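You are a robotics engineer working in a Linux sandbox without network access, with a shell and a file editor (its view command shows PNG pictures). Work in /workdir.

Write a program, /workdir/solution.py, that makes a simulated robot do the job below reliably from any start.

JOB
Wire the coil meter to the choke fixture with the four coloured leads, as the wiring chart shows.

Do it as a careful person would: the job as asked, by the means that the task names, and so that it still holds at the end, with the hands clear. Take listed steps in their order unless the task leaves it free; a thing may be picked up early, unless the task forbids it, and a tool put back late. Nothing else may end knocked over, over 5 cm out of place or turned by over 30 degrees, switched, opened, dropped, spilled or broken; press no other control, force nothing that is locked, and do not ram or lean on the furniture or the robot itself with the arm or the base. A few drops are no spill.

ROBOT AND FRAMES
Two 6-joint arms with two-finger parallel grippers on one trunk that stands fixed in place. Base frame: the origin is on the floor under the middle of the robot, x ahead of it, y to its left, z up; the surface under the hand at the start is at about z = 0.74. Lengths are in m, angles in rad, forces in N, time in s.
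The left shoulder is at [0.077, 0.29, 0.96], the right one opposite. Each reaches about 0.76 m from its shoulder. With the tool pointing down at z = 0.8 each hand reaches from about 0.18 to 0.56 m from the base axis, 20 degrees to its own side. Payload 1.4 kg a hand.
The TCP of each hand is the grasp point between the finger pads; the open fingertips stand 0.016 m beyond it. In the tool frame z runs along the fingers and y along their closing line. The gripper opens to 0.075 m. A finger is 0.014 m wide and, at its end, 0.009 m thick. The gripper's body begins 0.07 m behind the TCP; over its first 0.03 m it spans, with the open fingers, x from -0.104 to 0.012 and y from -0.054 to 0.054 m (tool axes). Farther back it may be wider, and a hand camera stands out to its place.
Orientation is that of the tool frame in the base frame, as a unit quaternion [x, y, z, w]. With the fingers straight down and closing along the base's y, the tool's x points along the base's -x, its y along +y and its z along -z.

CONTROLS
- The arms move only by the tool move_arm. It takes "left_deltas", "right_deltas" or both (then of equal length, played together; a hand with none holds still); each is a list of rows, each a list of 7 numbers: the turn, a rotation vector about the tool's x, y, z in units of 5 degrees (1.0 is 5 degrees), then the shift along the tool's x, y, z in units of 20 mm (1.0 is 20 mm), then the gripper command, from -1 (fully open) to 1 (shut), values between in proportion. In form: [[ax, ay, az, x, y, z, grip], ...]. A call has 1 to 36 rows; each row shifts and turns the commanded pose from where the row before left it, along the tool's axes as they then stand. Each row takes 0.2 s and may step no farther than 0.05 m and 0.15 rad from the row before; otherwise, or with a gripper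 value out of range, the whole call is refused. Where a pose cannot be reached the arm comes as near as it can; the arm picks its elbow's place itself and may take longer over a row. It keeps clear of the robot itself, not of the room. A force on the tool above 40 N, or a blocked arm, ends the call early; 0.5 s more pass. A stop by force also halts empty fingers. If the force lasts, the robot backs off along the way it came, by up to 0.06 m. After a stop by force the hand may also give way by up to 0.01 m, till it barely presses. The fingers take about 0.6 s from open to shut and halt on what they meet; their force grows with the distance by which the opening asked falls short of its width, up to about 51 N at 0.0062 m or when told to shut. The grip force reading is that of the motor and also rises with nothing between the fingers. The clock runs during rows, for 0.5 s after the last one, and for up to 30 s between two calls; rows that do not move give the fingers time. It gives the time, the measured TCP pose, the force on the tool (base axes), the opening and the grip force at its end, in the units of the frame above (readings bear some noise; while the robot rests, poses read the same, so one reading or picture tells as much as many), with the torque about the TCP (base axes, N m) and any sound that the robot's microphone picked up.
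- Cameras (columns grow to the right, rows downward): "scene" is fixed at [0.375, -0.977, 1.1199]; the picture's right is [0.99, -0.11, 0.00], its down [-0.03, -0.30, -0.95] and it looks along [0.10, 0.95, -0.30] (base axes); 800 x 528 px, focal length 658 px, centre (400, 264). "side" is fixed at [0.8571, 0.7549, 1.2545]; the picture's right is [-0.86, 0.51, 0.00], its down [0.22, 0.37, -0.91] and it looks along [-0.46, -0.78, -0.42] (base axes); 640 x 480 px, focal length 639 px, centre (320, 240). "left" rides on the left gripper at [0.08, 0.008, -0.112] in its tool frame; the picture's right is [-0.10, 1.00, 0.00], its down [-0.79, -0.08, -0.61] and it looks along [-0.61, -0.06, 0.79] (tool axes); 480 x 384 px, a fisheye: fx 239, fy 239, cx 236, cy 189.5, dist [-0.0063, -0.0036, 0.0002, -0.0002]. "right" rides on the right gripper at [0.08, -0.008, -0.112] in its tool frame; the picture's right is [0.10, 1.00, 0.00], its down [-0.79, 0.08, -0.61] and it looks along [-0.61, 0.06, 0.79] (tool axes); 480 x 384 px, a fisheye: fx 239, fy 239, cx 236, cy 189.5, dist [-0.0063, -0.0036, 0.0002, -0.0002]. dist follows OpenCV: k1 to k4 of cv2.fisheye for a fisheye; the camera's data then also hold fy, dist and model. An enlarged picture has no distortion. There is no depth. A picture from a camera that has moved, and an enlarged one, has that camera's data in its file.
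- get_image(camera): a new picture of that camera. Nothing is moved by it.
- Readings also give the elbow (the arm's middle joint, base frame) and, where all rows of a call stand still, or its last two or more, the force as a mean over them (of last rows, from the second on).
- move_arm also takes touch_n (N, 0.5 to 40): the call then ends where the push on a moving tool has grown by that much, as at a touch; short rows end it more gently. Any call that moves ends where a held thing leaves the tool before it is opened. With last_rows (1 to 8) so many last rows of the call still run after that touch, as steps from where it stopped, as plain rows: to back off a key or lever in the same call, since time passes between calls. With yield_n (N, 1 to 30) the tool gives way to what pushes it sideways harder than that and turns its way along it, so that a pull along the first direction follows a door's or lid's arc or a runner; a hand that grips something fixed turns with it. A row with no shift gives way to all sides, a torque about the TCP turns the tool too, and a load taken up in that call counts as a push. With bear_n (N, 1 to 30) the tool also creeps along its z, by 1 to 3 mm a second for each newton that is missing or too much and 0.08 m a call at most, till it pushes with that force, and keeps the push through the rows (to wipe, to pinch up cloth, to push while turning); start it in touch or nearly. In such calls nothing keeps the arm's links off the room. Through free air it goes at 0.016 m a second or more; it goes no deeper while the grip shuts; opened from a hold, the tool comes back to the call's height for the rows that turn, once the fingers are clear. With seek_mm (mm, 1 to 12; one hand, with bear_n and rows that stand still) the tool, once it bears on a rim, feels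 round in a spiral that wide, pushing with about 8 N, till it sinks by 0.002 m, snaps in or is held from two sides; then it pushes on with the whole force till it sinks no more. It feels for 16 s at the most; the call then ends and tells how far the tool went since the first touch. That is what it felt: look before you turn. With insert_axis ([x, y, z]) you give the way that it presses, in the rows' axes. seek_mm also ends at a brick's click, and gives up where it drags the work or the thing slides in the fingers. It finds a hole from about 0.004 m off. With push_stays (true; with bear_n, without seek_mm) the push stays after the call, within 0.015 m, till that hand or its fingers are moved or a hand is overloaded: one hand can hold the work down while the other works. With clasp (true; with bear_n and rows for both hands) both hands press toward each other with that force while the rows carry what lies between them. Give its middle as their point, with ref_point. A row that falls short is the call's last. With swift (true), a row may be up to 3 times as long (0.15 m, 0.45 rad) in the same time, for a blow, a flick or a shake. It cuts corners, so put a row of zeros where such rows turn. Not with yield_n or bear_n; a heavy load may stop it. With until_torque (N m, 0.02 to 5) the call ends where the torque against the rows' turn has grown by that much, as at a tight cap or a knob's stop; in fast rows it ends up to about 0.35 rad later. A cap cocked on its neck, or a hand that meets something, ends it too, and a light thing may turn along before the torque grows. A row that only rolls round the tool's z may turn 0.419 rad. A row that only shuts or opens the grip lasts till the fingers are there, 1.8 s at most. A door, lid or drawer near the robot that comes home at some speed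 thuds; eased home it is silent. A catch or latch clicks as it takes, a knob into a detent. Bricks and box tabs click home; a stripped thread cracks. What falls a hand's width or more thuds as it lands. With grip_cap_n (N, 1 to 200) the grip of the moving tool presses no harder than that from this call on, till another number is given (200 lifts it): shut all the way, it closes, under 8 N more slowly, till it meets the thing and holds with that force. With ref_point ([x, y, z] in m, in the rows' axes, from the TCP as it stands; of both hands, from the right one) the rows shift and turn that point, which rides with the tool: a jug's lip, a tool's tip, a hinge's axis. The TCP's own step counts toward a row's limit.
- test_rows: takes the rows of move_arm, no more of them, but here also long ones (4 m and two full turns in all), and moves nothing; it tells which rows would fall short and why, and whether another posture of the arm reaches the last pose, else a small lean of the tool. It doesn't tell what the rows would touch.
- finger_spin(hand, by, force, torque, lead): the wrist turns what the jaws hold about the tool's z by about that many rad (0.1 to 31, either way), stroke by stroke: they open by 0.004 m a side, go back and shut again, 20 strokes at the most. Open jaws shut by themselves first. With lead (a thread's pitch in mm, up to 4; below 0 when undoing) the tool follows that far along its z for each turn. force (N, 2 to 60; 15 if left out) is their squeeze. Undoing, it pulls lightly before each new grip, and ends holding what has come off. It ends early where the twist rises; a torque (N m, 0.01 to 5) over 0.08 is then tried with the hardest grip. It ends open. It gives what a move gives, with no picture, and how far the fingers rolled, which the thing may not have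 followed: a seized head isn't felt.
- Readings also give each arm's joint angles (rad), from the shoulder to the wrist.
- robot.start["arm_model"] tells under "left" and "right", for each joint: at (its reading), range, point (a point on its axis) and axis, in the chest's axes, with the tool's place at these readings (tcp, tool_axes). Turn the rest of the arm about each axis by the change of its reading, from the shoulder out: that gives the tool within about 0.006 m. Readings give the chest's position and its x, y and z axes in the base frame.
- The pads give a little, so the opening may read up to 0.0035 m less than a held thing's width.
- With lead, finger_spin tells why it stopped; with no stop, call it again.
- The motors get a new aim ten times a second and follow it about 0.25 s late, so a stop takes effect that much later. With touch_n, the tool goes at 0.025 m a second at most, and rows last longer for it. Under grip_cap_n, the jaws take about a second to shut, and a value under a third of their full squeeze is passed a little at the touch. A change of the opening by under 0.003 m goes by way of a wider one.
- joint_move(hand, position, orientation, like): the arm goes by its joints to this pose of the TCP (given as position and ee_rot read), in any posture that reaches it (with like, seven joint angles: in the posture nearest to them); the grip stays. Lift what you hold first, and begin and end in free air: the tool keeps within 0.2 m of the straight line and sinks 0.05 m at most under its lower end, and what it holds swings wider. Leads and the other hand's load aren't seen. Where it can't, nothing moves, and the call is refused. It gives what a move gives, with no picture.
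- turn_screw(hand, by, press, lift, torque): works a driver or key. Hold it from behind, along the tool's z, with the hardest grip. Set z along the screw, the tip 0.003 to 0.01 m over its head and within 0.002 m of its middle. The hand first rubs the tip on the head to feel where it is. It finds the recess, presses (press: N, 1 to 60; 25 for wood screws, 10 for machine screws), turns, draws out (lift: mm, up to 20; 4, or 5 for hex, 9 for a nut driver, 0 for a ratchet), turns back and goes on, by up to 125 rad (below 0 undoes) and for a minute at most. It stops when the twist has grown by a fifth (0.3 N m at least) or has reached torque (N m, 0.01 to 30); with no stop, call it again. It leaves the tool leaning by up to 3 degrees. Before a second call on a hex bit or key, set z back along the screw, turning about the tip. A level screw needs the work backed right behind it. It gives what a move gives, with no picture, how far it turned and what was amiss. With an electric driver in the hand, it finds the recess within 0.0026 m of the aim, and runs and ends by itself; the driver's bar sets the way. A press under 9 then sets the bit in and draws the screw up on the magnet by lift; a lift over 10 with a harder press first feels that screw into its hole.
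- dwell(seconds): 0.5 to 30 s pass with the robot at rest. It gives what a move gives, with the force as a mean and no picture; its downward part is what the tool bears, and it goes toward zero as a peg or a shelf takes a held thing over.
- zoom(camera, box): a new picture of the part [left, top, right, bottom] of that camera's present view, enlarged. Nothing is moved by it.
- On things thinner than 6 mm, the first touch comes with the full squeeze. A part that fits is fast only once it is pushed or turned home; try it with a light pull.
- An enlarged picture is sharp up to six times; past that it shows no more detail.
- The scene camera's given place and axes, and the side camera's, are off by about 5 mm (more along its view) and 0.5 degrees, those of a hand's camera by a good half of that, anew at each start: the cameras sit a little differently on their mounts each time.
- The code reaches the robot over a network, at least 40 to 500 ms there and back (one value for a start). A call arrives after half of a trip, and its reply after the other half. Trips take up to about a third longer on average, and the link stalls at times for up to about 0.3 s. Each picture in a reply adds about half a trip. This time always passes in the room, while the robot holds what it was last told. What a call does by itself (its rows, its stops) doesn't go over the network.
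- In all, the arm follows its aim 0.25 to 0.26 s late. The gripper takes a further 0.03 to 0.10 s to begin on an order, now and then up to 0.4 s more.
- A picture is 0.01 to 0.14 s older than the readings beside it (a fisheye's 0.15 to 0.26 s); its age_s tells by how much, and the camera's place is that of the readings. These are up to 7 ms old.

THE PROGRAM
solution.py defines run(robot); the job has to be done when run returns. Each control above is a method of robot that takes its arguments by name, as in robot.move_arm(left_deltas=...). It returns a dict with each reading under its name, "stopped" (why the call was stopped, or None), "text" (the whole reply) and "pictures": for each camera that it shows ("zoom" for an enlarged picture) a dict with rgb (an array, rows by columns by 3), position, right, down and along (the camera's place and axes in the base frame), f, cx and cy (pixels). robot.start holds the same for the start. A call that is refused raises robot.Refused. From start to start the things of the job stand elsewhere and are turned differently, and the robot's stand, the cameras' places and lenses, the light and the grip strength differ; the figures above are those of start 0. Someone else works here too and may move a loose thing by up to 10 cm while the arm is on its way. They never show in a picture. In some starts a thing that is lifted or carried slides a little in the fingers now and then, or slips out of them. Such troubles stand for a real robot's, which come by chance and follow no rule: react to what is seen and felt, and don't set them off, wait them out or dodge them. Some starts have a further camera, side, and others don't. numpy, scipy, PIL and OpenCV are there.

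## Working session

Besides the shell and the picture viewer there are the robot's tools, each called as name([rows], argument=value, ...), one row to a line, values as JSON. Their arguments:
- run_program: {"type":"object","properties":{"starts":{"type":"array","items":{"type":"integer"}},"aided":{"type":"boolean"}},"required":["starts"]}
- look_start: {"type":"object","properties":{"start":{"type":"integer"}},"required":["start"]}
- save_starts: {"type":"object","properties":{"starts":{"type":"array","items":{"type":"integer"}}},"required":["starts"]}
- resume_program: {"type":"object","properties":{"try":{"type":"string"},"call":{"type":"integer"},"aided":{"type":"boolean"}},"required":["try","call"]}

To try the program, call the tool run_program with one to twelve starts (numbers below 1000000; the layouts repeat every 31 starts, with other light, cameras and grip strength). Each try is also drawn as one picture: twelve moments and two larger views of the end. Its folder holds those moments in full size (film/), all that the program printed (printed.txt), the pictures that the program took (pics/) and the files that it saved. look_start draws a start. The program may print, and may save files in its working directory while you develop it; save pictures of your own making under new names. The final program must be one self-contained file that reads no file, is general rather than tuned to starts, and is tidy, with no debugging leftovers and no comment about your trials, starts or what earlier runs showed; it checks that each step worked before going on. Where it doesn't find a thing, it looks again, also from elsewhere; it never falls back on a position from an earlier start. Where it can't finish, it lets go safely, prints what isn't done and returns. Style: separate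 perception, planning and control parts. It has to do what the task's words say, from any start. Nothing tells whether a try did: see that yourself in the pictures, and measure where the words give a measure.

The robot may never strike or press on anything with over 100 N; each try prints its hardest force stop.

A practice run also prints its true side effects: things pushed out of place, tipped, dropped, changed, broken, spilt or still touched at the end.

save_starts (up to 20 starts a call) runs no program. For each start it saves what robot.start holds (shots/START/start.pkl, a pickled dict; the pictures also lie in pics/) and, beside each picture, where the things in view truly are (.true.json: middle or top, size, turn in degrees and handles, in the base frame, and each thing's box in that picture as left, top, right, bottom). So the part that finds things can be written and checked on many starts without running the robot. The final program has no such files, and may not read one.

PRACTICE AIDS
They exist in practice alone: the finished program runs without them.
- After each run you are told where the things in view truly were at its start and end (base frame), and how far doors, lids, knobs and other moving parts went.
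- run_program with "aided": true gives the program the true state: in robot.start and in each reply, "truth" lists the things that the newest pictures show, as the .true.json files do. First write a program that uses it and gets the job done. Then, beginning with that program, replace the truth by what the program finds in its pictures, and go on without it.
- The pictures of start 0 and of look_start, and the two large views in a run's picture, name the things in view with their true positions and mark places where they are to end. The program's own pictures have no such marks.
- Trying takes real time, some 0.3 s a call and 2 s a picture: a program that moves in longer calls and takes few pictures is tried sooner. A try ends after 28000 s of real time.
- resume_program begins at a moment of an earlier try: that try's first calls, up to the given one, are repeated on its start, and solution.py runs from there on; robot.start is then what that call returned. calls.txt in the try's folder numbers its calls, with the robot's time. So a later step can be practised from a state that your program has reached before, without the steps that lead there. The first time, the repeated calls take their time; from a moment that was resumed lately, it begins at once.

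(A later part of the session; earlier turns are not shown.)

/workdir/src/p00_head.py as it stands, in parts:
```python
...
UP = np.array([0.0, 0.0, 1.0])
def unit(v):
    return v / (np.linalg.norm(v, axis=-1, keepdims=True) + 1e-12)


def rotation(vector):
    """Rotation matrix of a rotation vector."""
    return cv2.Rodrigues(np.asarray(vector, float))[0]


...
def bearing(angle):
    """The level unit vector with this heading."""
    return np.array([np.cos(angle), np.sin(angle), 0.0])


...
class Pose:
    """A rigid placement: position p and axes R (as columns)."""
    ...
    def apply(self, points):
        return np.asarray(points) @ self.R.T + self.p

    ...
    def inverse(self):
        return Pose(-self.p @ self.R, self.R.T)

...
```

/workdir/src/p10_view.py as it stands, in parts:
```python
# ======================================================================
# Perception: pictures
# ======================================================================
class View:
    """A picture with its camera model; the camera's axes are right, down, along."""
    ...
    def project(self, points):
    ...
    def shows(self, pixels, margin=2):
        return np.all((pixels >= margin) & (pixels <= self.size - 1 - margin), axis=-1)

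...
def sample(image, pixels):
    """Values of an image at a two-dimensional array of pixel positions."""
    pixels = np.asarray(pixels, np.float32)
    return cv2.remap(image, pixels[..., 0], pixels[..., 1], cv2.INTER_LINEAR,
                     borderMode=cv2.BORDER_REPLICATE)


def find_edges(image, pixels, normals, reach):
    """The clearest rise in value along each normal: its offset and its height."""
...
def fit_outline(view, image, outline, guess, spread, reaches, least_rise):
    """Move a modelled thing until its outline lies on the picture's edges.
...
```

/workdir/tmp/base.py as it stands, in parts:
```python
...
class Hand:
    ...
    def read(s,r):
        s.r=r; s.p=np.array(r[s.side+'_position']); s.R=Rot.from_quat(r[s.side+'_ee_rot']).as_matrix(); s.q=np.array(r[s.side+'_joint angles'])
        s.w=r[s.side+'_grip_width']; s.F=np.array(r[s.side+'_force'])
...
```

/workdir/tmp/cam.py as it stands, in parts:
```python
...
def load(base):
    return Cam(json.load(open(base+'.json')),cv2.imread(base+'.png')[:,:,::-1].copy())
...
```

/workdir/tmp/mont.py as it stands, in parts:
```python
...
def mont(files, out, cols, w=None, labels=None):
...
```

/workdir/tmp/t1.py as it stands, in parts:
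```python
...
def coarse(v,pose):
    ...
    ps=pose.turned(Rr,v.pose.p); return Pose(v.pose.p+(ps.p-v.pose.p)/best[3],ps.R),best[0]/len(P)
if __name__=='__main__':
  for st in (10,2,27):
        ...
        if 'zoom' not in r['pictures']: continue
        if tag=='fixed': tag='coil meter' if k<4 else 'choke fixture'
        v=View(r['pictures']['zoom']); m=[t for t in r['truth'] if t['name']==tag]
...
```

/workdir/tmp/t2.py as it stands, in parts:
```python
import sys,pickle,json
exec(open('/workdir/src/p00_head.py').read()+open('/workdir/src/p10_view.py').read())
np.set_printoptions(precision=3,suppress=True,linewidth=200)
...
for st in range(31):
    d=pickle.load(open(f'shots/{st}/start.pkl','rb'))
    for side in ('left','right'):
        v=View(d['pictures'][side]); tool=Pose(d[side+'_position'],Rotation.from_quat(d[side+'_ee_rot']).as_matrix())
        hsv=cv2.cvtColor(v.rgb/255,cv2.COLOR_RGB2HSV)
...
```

View /workdir/tmp/a.png

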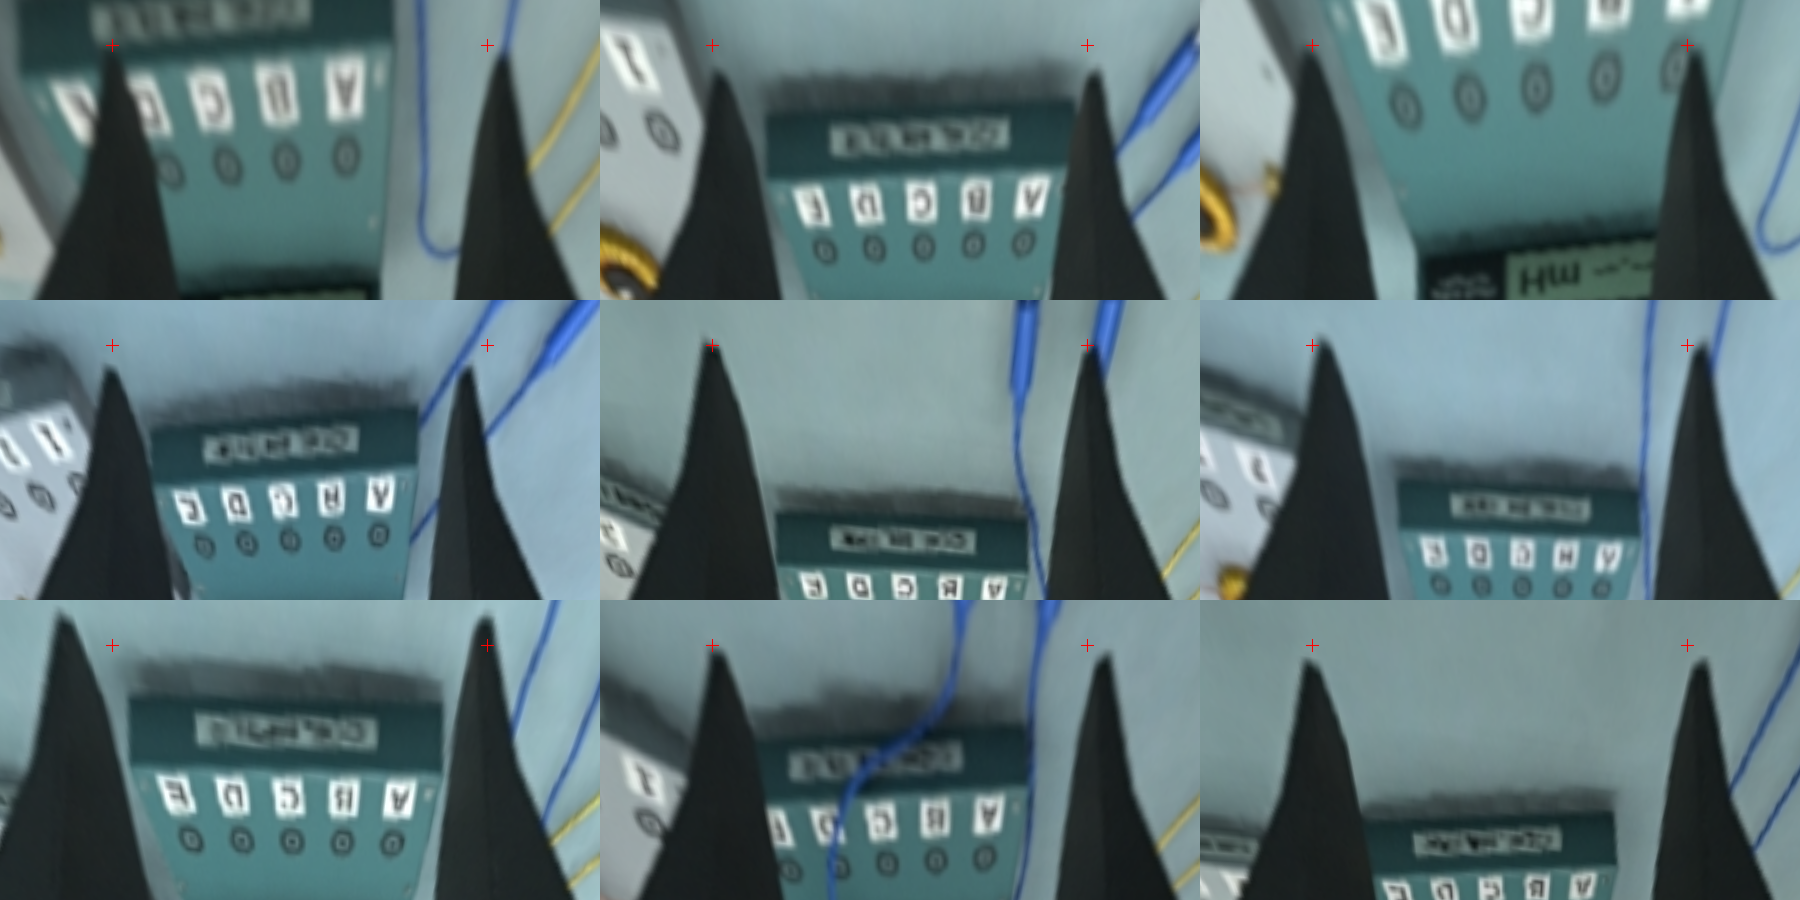

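```bash
cd /workdir; cat > tmp/t3.py <<'E'
import sys,pickle,json
exec(open('/workdir/src/p00_head.py').read()+open('/workdir/src/p10_view.py').read())
from scipy.optimize import least_squares
np.set_printoptions(precision=2,suppress=True,linewidth=200)
def local_view(d,tool):
    v=View(d); v.pose=tool.inverse()@v.pose; v.img=np.log(v.rgb.max(2)+15)*50; return v
shots=[]
for st in range(31):
    d=pickle.load(open(f'shots/{st}/start.pkl','rb'))
    for side in ('left','right'):
        tool=Pose(d[side+'_position'],Rotation.from_quat(d[side+'_ee_rot']).as_matrix())
        shots.append(((st,side),local_view(d['pictures'][side],tool),0.075,0.3))
for run in ('004_start0','004_start2','004_start21','005_start10','005_start2','005_start27'):
    for tag,side,p,R,q,w,r in pickle.load(open(f'runs/{run}/log.pkl','rb')):
        if 'zoom' in r['pictures'] and tag!='fixed' and w>0.03: shots.append(((int(run.split('start')[1]),side),local_view(r['pictures']['zoom'],Pose(p,R)),w,1))
# polyline, mm: outer base, kink, tip outer, tip inner front, tip inner rear, rear edge
def poly(m): return np.array([[10,m[0],-35],[8.3,m[1],m[2]],[m[3],m[4],16],[m[3],0,16],[m[5],0,16],[m[6],0,-14]])/1000
def outline_of(m,w):
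    K=poly(m); P=[];T=[];N=[]
    for s in (-1,1):
        for i,k,n in ((0,12,(0,1,0)),(1,12,(0,1,0)),(2,2,(0,0,1)),(4,12,(-1,0,1))):
            a,b=[K[j]*[1,s,1]+[0,s*w/2,0] for j in (i,i+1)]
            for t in (np.linspace(.12,.88,k) if k>2 else (.4,.6)): P.append(a+t*(b-a));T.append(unit(b-a));N.append(np.array(n)*[1,s,1] if i!=4 else np.array([0,-s,0]))
    return np.array(P),np.array(T),np.array(N,float)
def normals(v,P,T,N):
    px=v.project(P); al=unit(v.project(P+1e-4*T)-px); n=al[:,::-1]*[1,-1]
    return px,n*np.sign(np.sum((v.project(P+1e-4*N)-px)*n,1))[:,None]
m=np.array([17,8.5,-9,6,2,-1,-27.])
keys=sorted({s[0] for s in shots}); off={}
for key,v,w,wt in shots:
    if key in off: continue
    P,T,N=outline_of(m,w); best=(-1,)
    g=cv2.GaussianBlur(v.img,(0,0),1.0); px,n=normals(v,P,T,N)
    d=unit(-v.pose.p); e=np.cross(d,[0,1,0])
    G=np.array([a*d+b*e+c*np.array([0,1,0]) for a in np.arange(-.018,.019,.002) for b in np.arange(-.01,.0101,.001) for c in np.arange(-.01,.0101,.001)])
    pp=v.project(P[None]+G[:,None]); sc=np.clip(sample(g,pp+1.5*n)-sample(g,pp-1.5*n),-20,20).mean(1)
    off[key]=G[sc.argmax()]
for it,reach in enumerate((4,3,2,2)):
    obs=[]
    for key,v,w,wt in shots:
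        P,T,N=outline_of(m,w); px,n=normals(v,P+off[key],T,N); o,r=find_edges(v.img,px,n,reach*max(1,round(v.f/250)))
        ok=v.shows(px)&(r>5); obs.append((key,v,w,px+o[:,None]*n,n,ok*wt))
    def res(x):
        mm=x[:7]; O=x[7:].reshape(-1,3)/1000; out=[O.ravel()*1000/4*0.15,O.mean(0)*1000*3]; C={}
        for key,v,w,e,n,ok in obs:
            if w not in C: C[w]=outline_of(mm,w)[0]
            out.append(ok*np.sum((v.project(C[w]+O[keys.index(key)])-e)*n,1))
        return np.concatenate(out)
    r=least_squares(res,np.r_[m,np.array([off[k] for k in keys]).ravel()*1000],loss='cauchy',f_scale=0.5,max_nfev=6)
    m=r.x[:7]; off=dict(zip(keys,r.x[7:].reshape(-1,3)/1000)); print(m,np.median(np.abs(r.fun[r.fun!=0])))
O=np.array(list(off.values()))*1000; print(O.mean(0),O.std(0),np.abs(O).max(0))
pickle.dump(off,open('tmp/off.pkl','wb'))
tiles=[]
for key,v,w,wt in [shots[12],shots[6],shots[65],shots[66],shots[-1]]+[shots[-9]]:
    im=v.rgb.astype(np.uint8).copy(); 
    for p in v.project(outline_of(m,w)[0]+off[key]): cv2.circle(im,tuple(np.round(p).astype(int).tolist()),1,(255,0,0),-1)
    tiles.append(im[:,:,::-1])
sys.path.insert(0,'tmp'); from mont import mont
mont(tiles,'tmp/a.png',3)
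E
time python3 tmp/t3.py
```

```text
[ 15.89   7.36  -9.79   8.24   2.62  -2.75 -25.72] 0.14225258899368862
[ 16.43   7.57  -9.28   9.14   2.43  -4.23 -26.13] 0.11661388035739612
[ 16.03   7.48  -9.96   8.68   2.56  -4.37 -25.5 ] 0.09935842354286177
[ 15.95   7.47 -10.15   8.6    2.58  -4.26 -25.63] 0.09879096816280095
[-2.38  0.39 -1.2 ] [2.87 1.91 3.11] [8.86 4.21 8.25]
real	1m42.758s
user	1m45.497s
sys	0m2.902s
```

View /workdir/tmp/a.png

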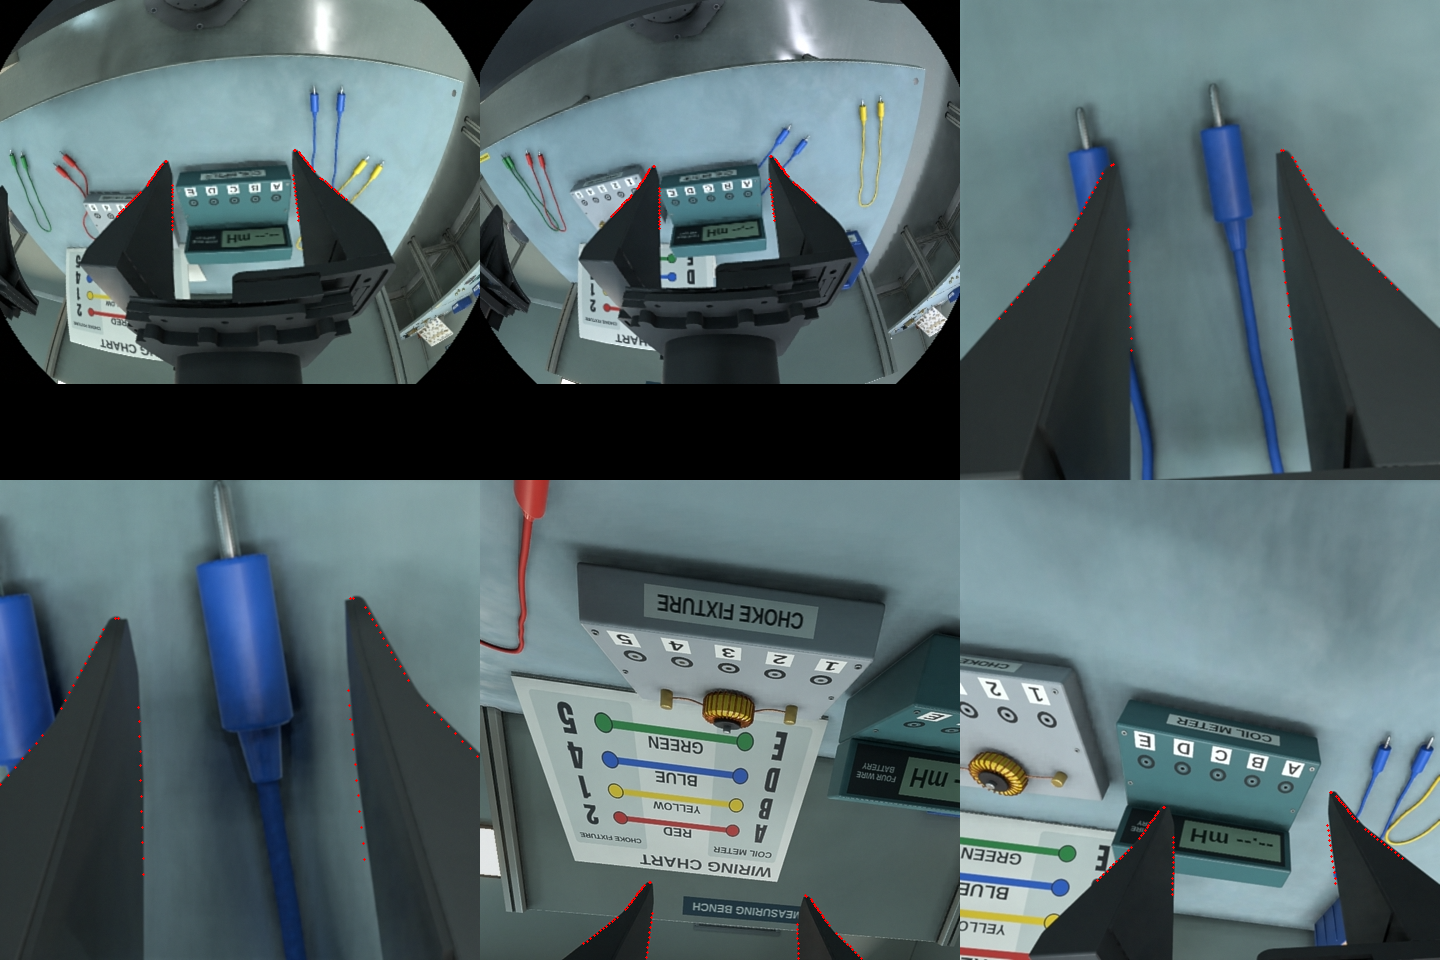

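```bash
cd /workdir; cat > tmp/t4.py <<'E'
import sys,pickle,json
exec(open('/workdir/src/p00_head.py').read()+open('/workdir/src/p10_view.py').read())
np.set_printoptions(precision=2,suppress=True,linewidth=200)
off=pickle.load(open('tmp/off.pkl','rb'))
tiles=[]
for run,idx in (('004_start2',(2,3,5)),('004_start21',(3,5,9))):
    L=pickle.load(open(f'runs/{run}/log.pkl','rb')); st=int(run.split('start')[1])
    for i in idx:
        tag,side,p,R,q,w,r=L[i]; v=View(r['pictures']['zoom']); v.pose=Pose(p,R).inverse()@v.pose; v.pose.p-=off[(st,side)]-np.array([-2.4,0,-1.2])/1000
        n=np.array([0.5,0,-0.866]); a=np.array([0.866,0,0.5]); o=np.array([-0.0067,0,0.0155])+0.0065*n
        if tag=='low': o=o-0.0122*n
        s,y=np.meshgrid(np.linspace(0.04,-0.035,1500),np.linspace(-0.012,0.012,480))
        im=sample(v.rgb,v.project(o+s[...,None]*a+y[...,None]*np.array([0,1,0])))
        for k in range(0,1500,20): cv2.line(im,(k,0),(k,20 if k%100 else 45),(255,255,0))
        cv2.putText(im,f'{st} {tag}',(10,100),0,1.2,(255,255,0),2)
        c=im[...,2]-0.5*(im[...,0]+im[...,1]); m=(c>22).astype(np.uint8); wd=m.sum(0)*0.05
        print(st,tag,'first',np.argmax(wd>6)*.05,'last>9',(1499-np.argmax(wd[::-1]>9))*.05,'last>4.6',(1499-np.argmax(wd[::-1]>4.6))*.05,wd[400::60].round(1))
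        tiles.append(im[:,:,::-1].astype(np.uint8))
sys.path.insert(0,'tmp'); from mont import mont
mont(tiles,'tmp/a.png',2,900)
E
python3 tmp/t4.py
```

```text
2 low first 20.450000000000003 last>9 53.2 last>4.6 60.35 [ 0.  13.2 13.2 13.2 13.1 13.2 13.1 13.  13.1 13.  12.   9.2  7.4  5.9  4.   4.2  4.   4.1  4. ]
2 touch first 21.0 last>9 51.45 last>4.6 60.7 [ 0.2 14.5 13.2 13.1 13.1 13.1 13.  13.  13.  13.  12.5  8.   7.3  6.   3.8  3.8  4.   3.8  4. ]
2 lifted first 20.400000000000002 last>9 50.25 last>4.6 60.25 [ 0.  13.4 13.6 13.1 11.  11.4 10.7 10.6 10.6 10.7 10.1  6.4  6.2  5.7  4.   3.9  4.   4.2  4.2]
21 touch first 0.0 last>9 49.75 last>4.6 59.1 [18.4 19.  19.6 19.4 18.  18.  18.1 18.  17.2 14.2  7.8  7.   6.2  5.   3.8  3.9  3.8  3.9  3.8]
21 lifted first 0.0 last>9 74.95 last>4.6 74.95 [18.  22.9 22.1 20.7 14.4 13.2 11.6 11.  10.8 10.9 10.8  8.8  9.8 10.7 10.6  7.2  7.6  7.6 11.2]
21 hover2 first 0.0 last>9 54.0 last>4.6 63.400000000000006 [ 0.   0.  12.8 12.8  9.8  8.1  7.8  7.6  7.2  7.   6.6  7.8  7.2  6.4  5.8  3.4  3.4  3.4  3.4]
```

View /workdir/tmp/a.png

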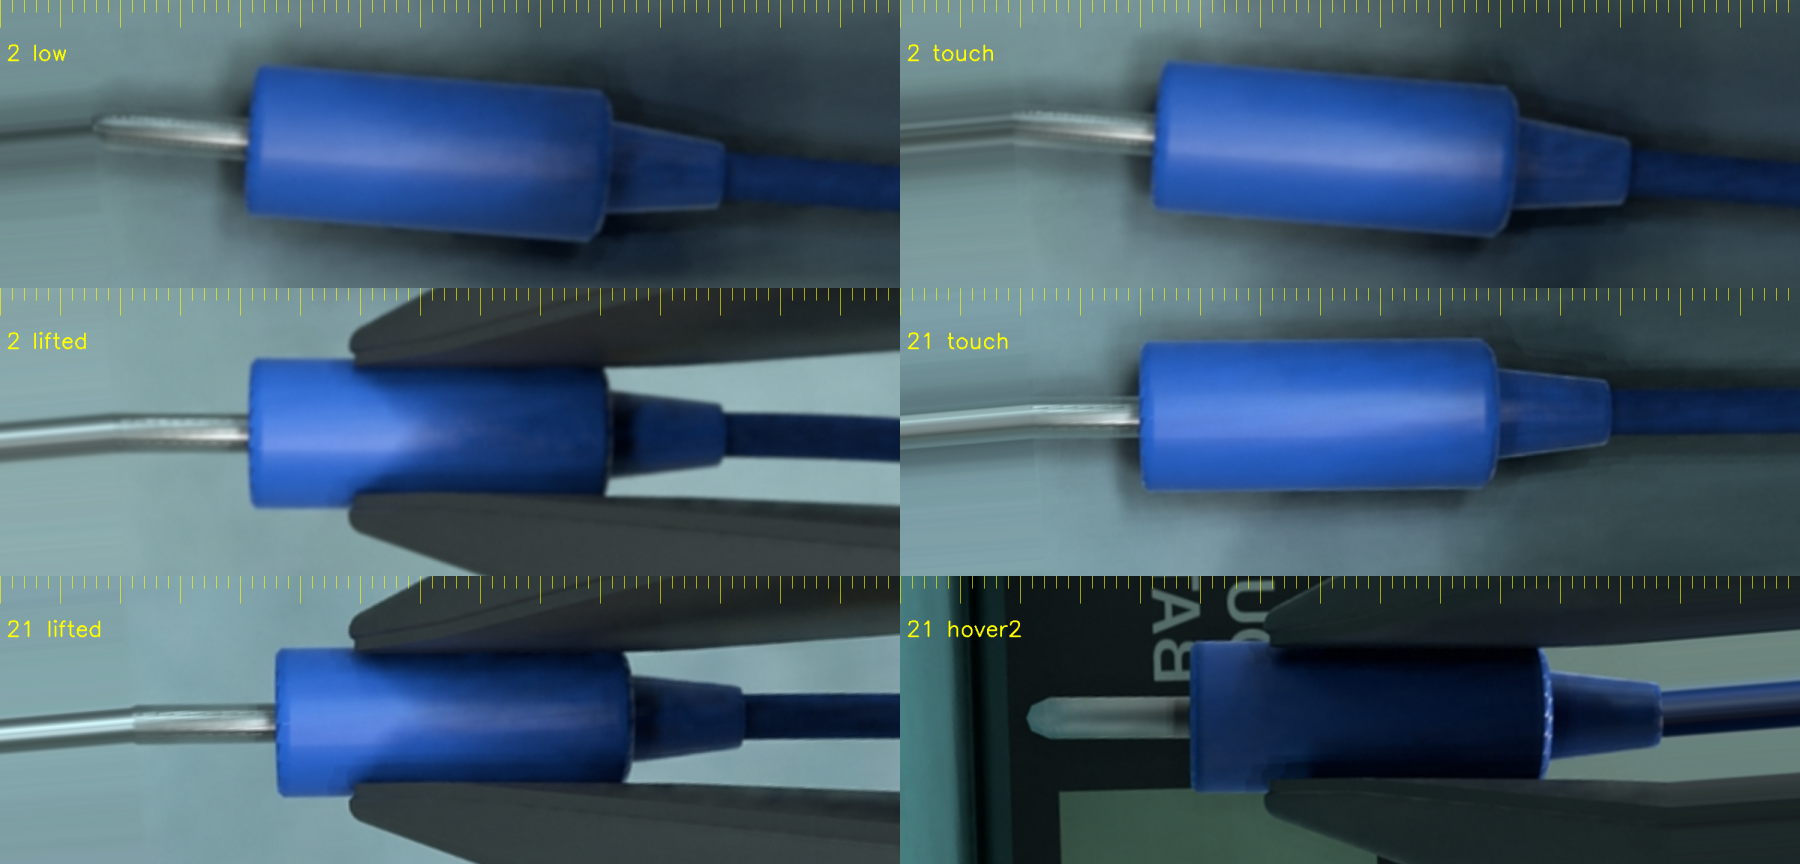

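```bash
cd /workdir; cat > tmp/t5.py <<'E'
import sys,pickle,json
exec(open('/workdir/tmp/t1.py').read().split("if __name__")[0])
L=pickle.load(open('runs/005_start10/log.pkl','rb')); G={}
for k,tag,names in ((0,'coil meter','ABCDE'),(12,'choke fixture','12345')):
    r=L[k][-1]; v=View(r['pictures']['zoom']); m=[t for t in r['truth'] if t['name']==tag][0]; az=np.radians(m['yaw']+90)
    c=np.array(m['centre'])-0.035*bearing(az); c[2]=0.785
    g,sc=coarse(v,Pose(c,rotation(az*UP))); ps,met=fit_outline(v,v.green,outline,g,[.02]*3+[.1]*3,[4,4,3,2,2,1.5,1.5],4)
    for i,n in enumerate(names):
        a,b=np.meshgrid(np.linspace(.008,-.008,160),np.linspace(.008,-.008,160))
        im=sample(v.green,v.project(ps.apply(np.stack([b-0.025,a+(2-i)*.036,a*0],-1))))
        ink=np.clip((250-im)/(250-65),0,1); ys,xs=np.nonzero(ink>.5); print(n,(np.ptp(xs)+1)/10,(np.ptp(ys)+1)/10,(xs.min()+xs.max())/20-8,(ys.min()+ys.max())/20-8)
        G[n]=cv2.resize(ink[ys.min():ys.max()+1,xs.min():xs.max()+1],(8,11),interpolation=cv2.INTER_AREA)
for names in ('ABCDE','12345'):
    for row in range(11): print('    "'+' '.join(''.join('#' if x>.66 else '+' if x>.33 else '.' for x in G[n][row]) for n in names)+'",')
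tiles=[]
for st in (3,17,26):
    d=pickle.load(open(f'shots/{st}/start.pkl','rb')); v=View(d['pictures']['scene'])
    for z in (0.74,):
        a,b=np.meshgrid(np.linspace(0.8,-0.8,640),np.linspace(1.0,-0.2,480)); im=sample(v.rgb,v.project(np.stack([b,a,a*0+z],-1)))
        for x in np.arange(-.2,1.01,.1): cv2.putText(im,f'{x:.1f}-',(0,int((1-x)*400)+4),0,.4,(255,255,0))
        tiles.append(im[:,:,::-1].astype(np.uint8))
for st in (0,2,20):
    d=pickle.load(open(f'shots/{st}/start.pkl','rb')); v=View(d['pictures']['scene'])
    a,b=np.meshgrid(np.linspace(-0.2,0.44,640),np.linspace(1.15,0.67,480)); im=sample(v.rgb,v.project(np.stack([a,a*0-0.38,b],-1)))
    for x in np.arange(.7,1.15,.05): cv2.putText(im,f'{x:.2f}-',(0,int((1.15-x)*1000)+4),0,.4,(255,255,0))
    for x in np.arange(-.1,.41,.05): cv2.putText(im,f'|{x:.2f}',(int((x+.2)*1000),470),0,.4,(255,255,0))
    tiles.append(im[:,:,::-1].astype(np.uint8))
sys.path.insert(0,'tmp'); from mont import mont
mont(tiles,'tmp/a.png',3)
for st in range(31):
    for c in ('scene','side','left','right'):
        for t in json.load(open(f'shots/{st}/pics/000_{c}.true.json'))['things']:
            if 'chart' in t['name'] or 'bin' in t['name']: print(st,t); break
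        else: continue
        break
E
python3 tmp/t5.py | cut -c1-170 | head -50
```

```text
A 12.0 12.8 -0.25 -0.25
B 11.2 12.8 -0.04999999999999982 -0.25
C 11.5 12.7 -0.20000000000000018 -0.20000000000000018
D 11.3 12.8 0.0 -0.25
E 10.4 12.8 0.05000000000000071 -0.25
1 8.5 12.7 0.09999999999999964 -0.20000000000000018
2 8.6 12.5 -0.25 -0.09999999999999964
3 8.8 12.6 -0.34999999999999964 -0.15000000000000036
4 9.7 12.9 -0.20000000000000018 -0.20000000000000018
5 8.7 12.6 -0.20000000000000018 -0.15000000000000036
    "...##... ######.. ..+###+. #####+.. #######+",
    "..+##+.. #######. .######+ #######. #######+",
    "..####.. ##...+#+ +#+...## ##...##+ ##......",
    "..#++#.. ##...+#+ ##...... ##....## ##......",
    "..#+.#.. ##+++##. ##...... ##....## ##++.++.",
    ".+#..#+. ######+. ##...... ##....## #######.",
    ".##++##. ##...+#+ ##...... ##....## ##+++++.",
    ".######. ##....## ##....++ ##....## ##......",
    "+#+..+#+ ##....## +##...## ##...##+ ##......",
    "##....## #######+ .######. #######. ########",
    "##....## ######+. ..+###.. #####+.. ########",
    "..+##... .+####+. .+####+. ....##+. .######.",
    "+####... +######+ +######+ ...+##+. +##+++#.",
    "#+.##... ##+..+## +#+..### ...###+. +#+.....",
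    "...##... .....+## .....+#+ ..##+#+. +#+.....",
    "...##... .....##+ ...+###. .+#.+#+. +######.",
    "...##... ....###. ...###+. .#+.+#+. ###++###",
    "...##... ..+##+.. .....##+ ##..+#+. .....+##",
    "...##... .+##.... .+....## ######## ......##",
    "...##... +##..... ##+..+## ++++###+ ##+..+##",
    "+++####+ ######## +######+ .....#+. +######+",
    "######## ######## ..####+. .....#+. .+####..",
9 {'name': 'wiring chart', 'centre': [0.73, -0.295, 0.873], 'size': [0.42, 0.193, 0.265], 'yaw': -97.0, 'tilt': 0, 'foot_top_z': [0.74, 1.005], 'box': [464, 90, 800, 398]
21 {'name': 'wiring chart', 'centre': [0.646, -0.142, 0.873], 'size': [0.42, 0.193, 0.265], 'yaw': -89.0, 'tilt': 0, 'foot_top_z': [0.74, 1.005], 'box': [134, 405, 482, 5
22 {'name': 'wiring chart', 'centre': [0.669, -0.136, 0.873], 'size': [0.42, 0.193, 0.265], 'yaw': -94.0, 'tilt': 0, 'foot_top_z': [0.74, 1.005], 'box': [472, 107, 800, 4
```

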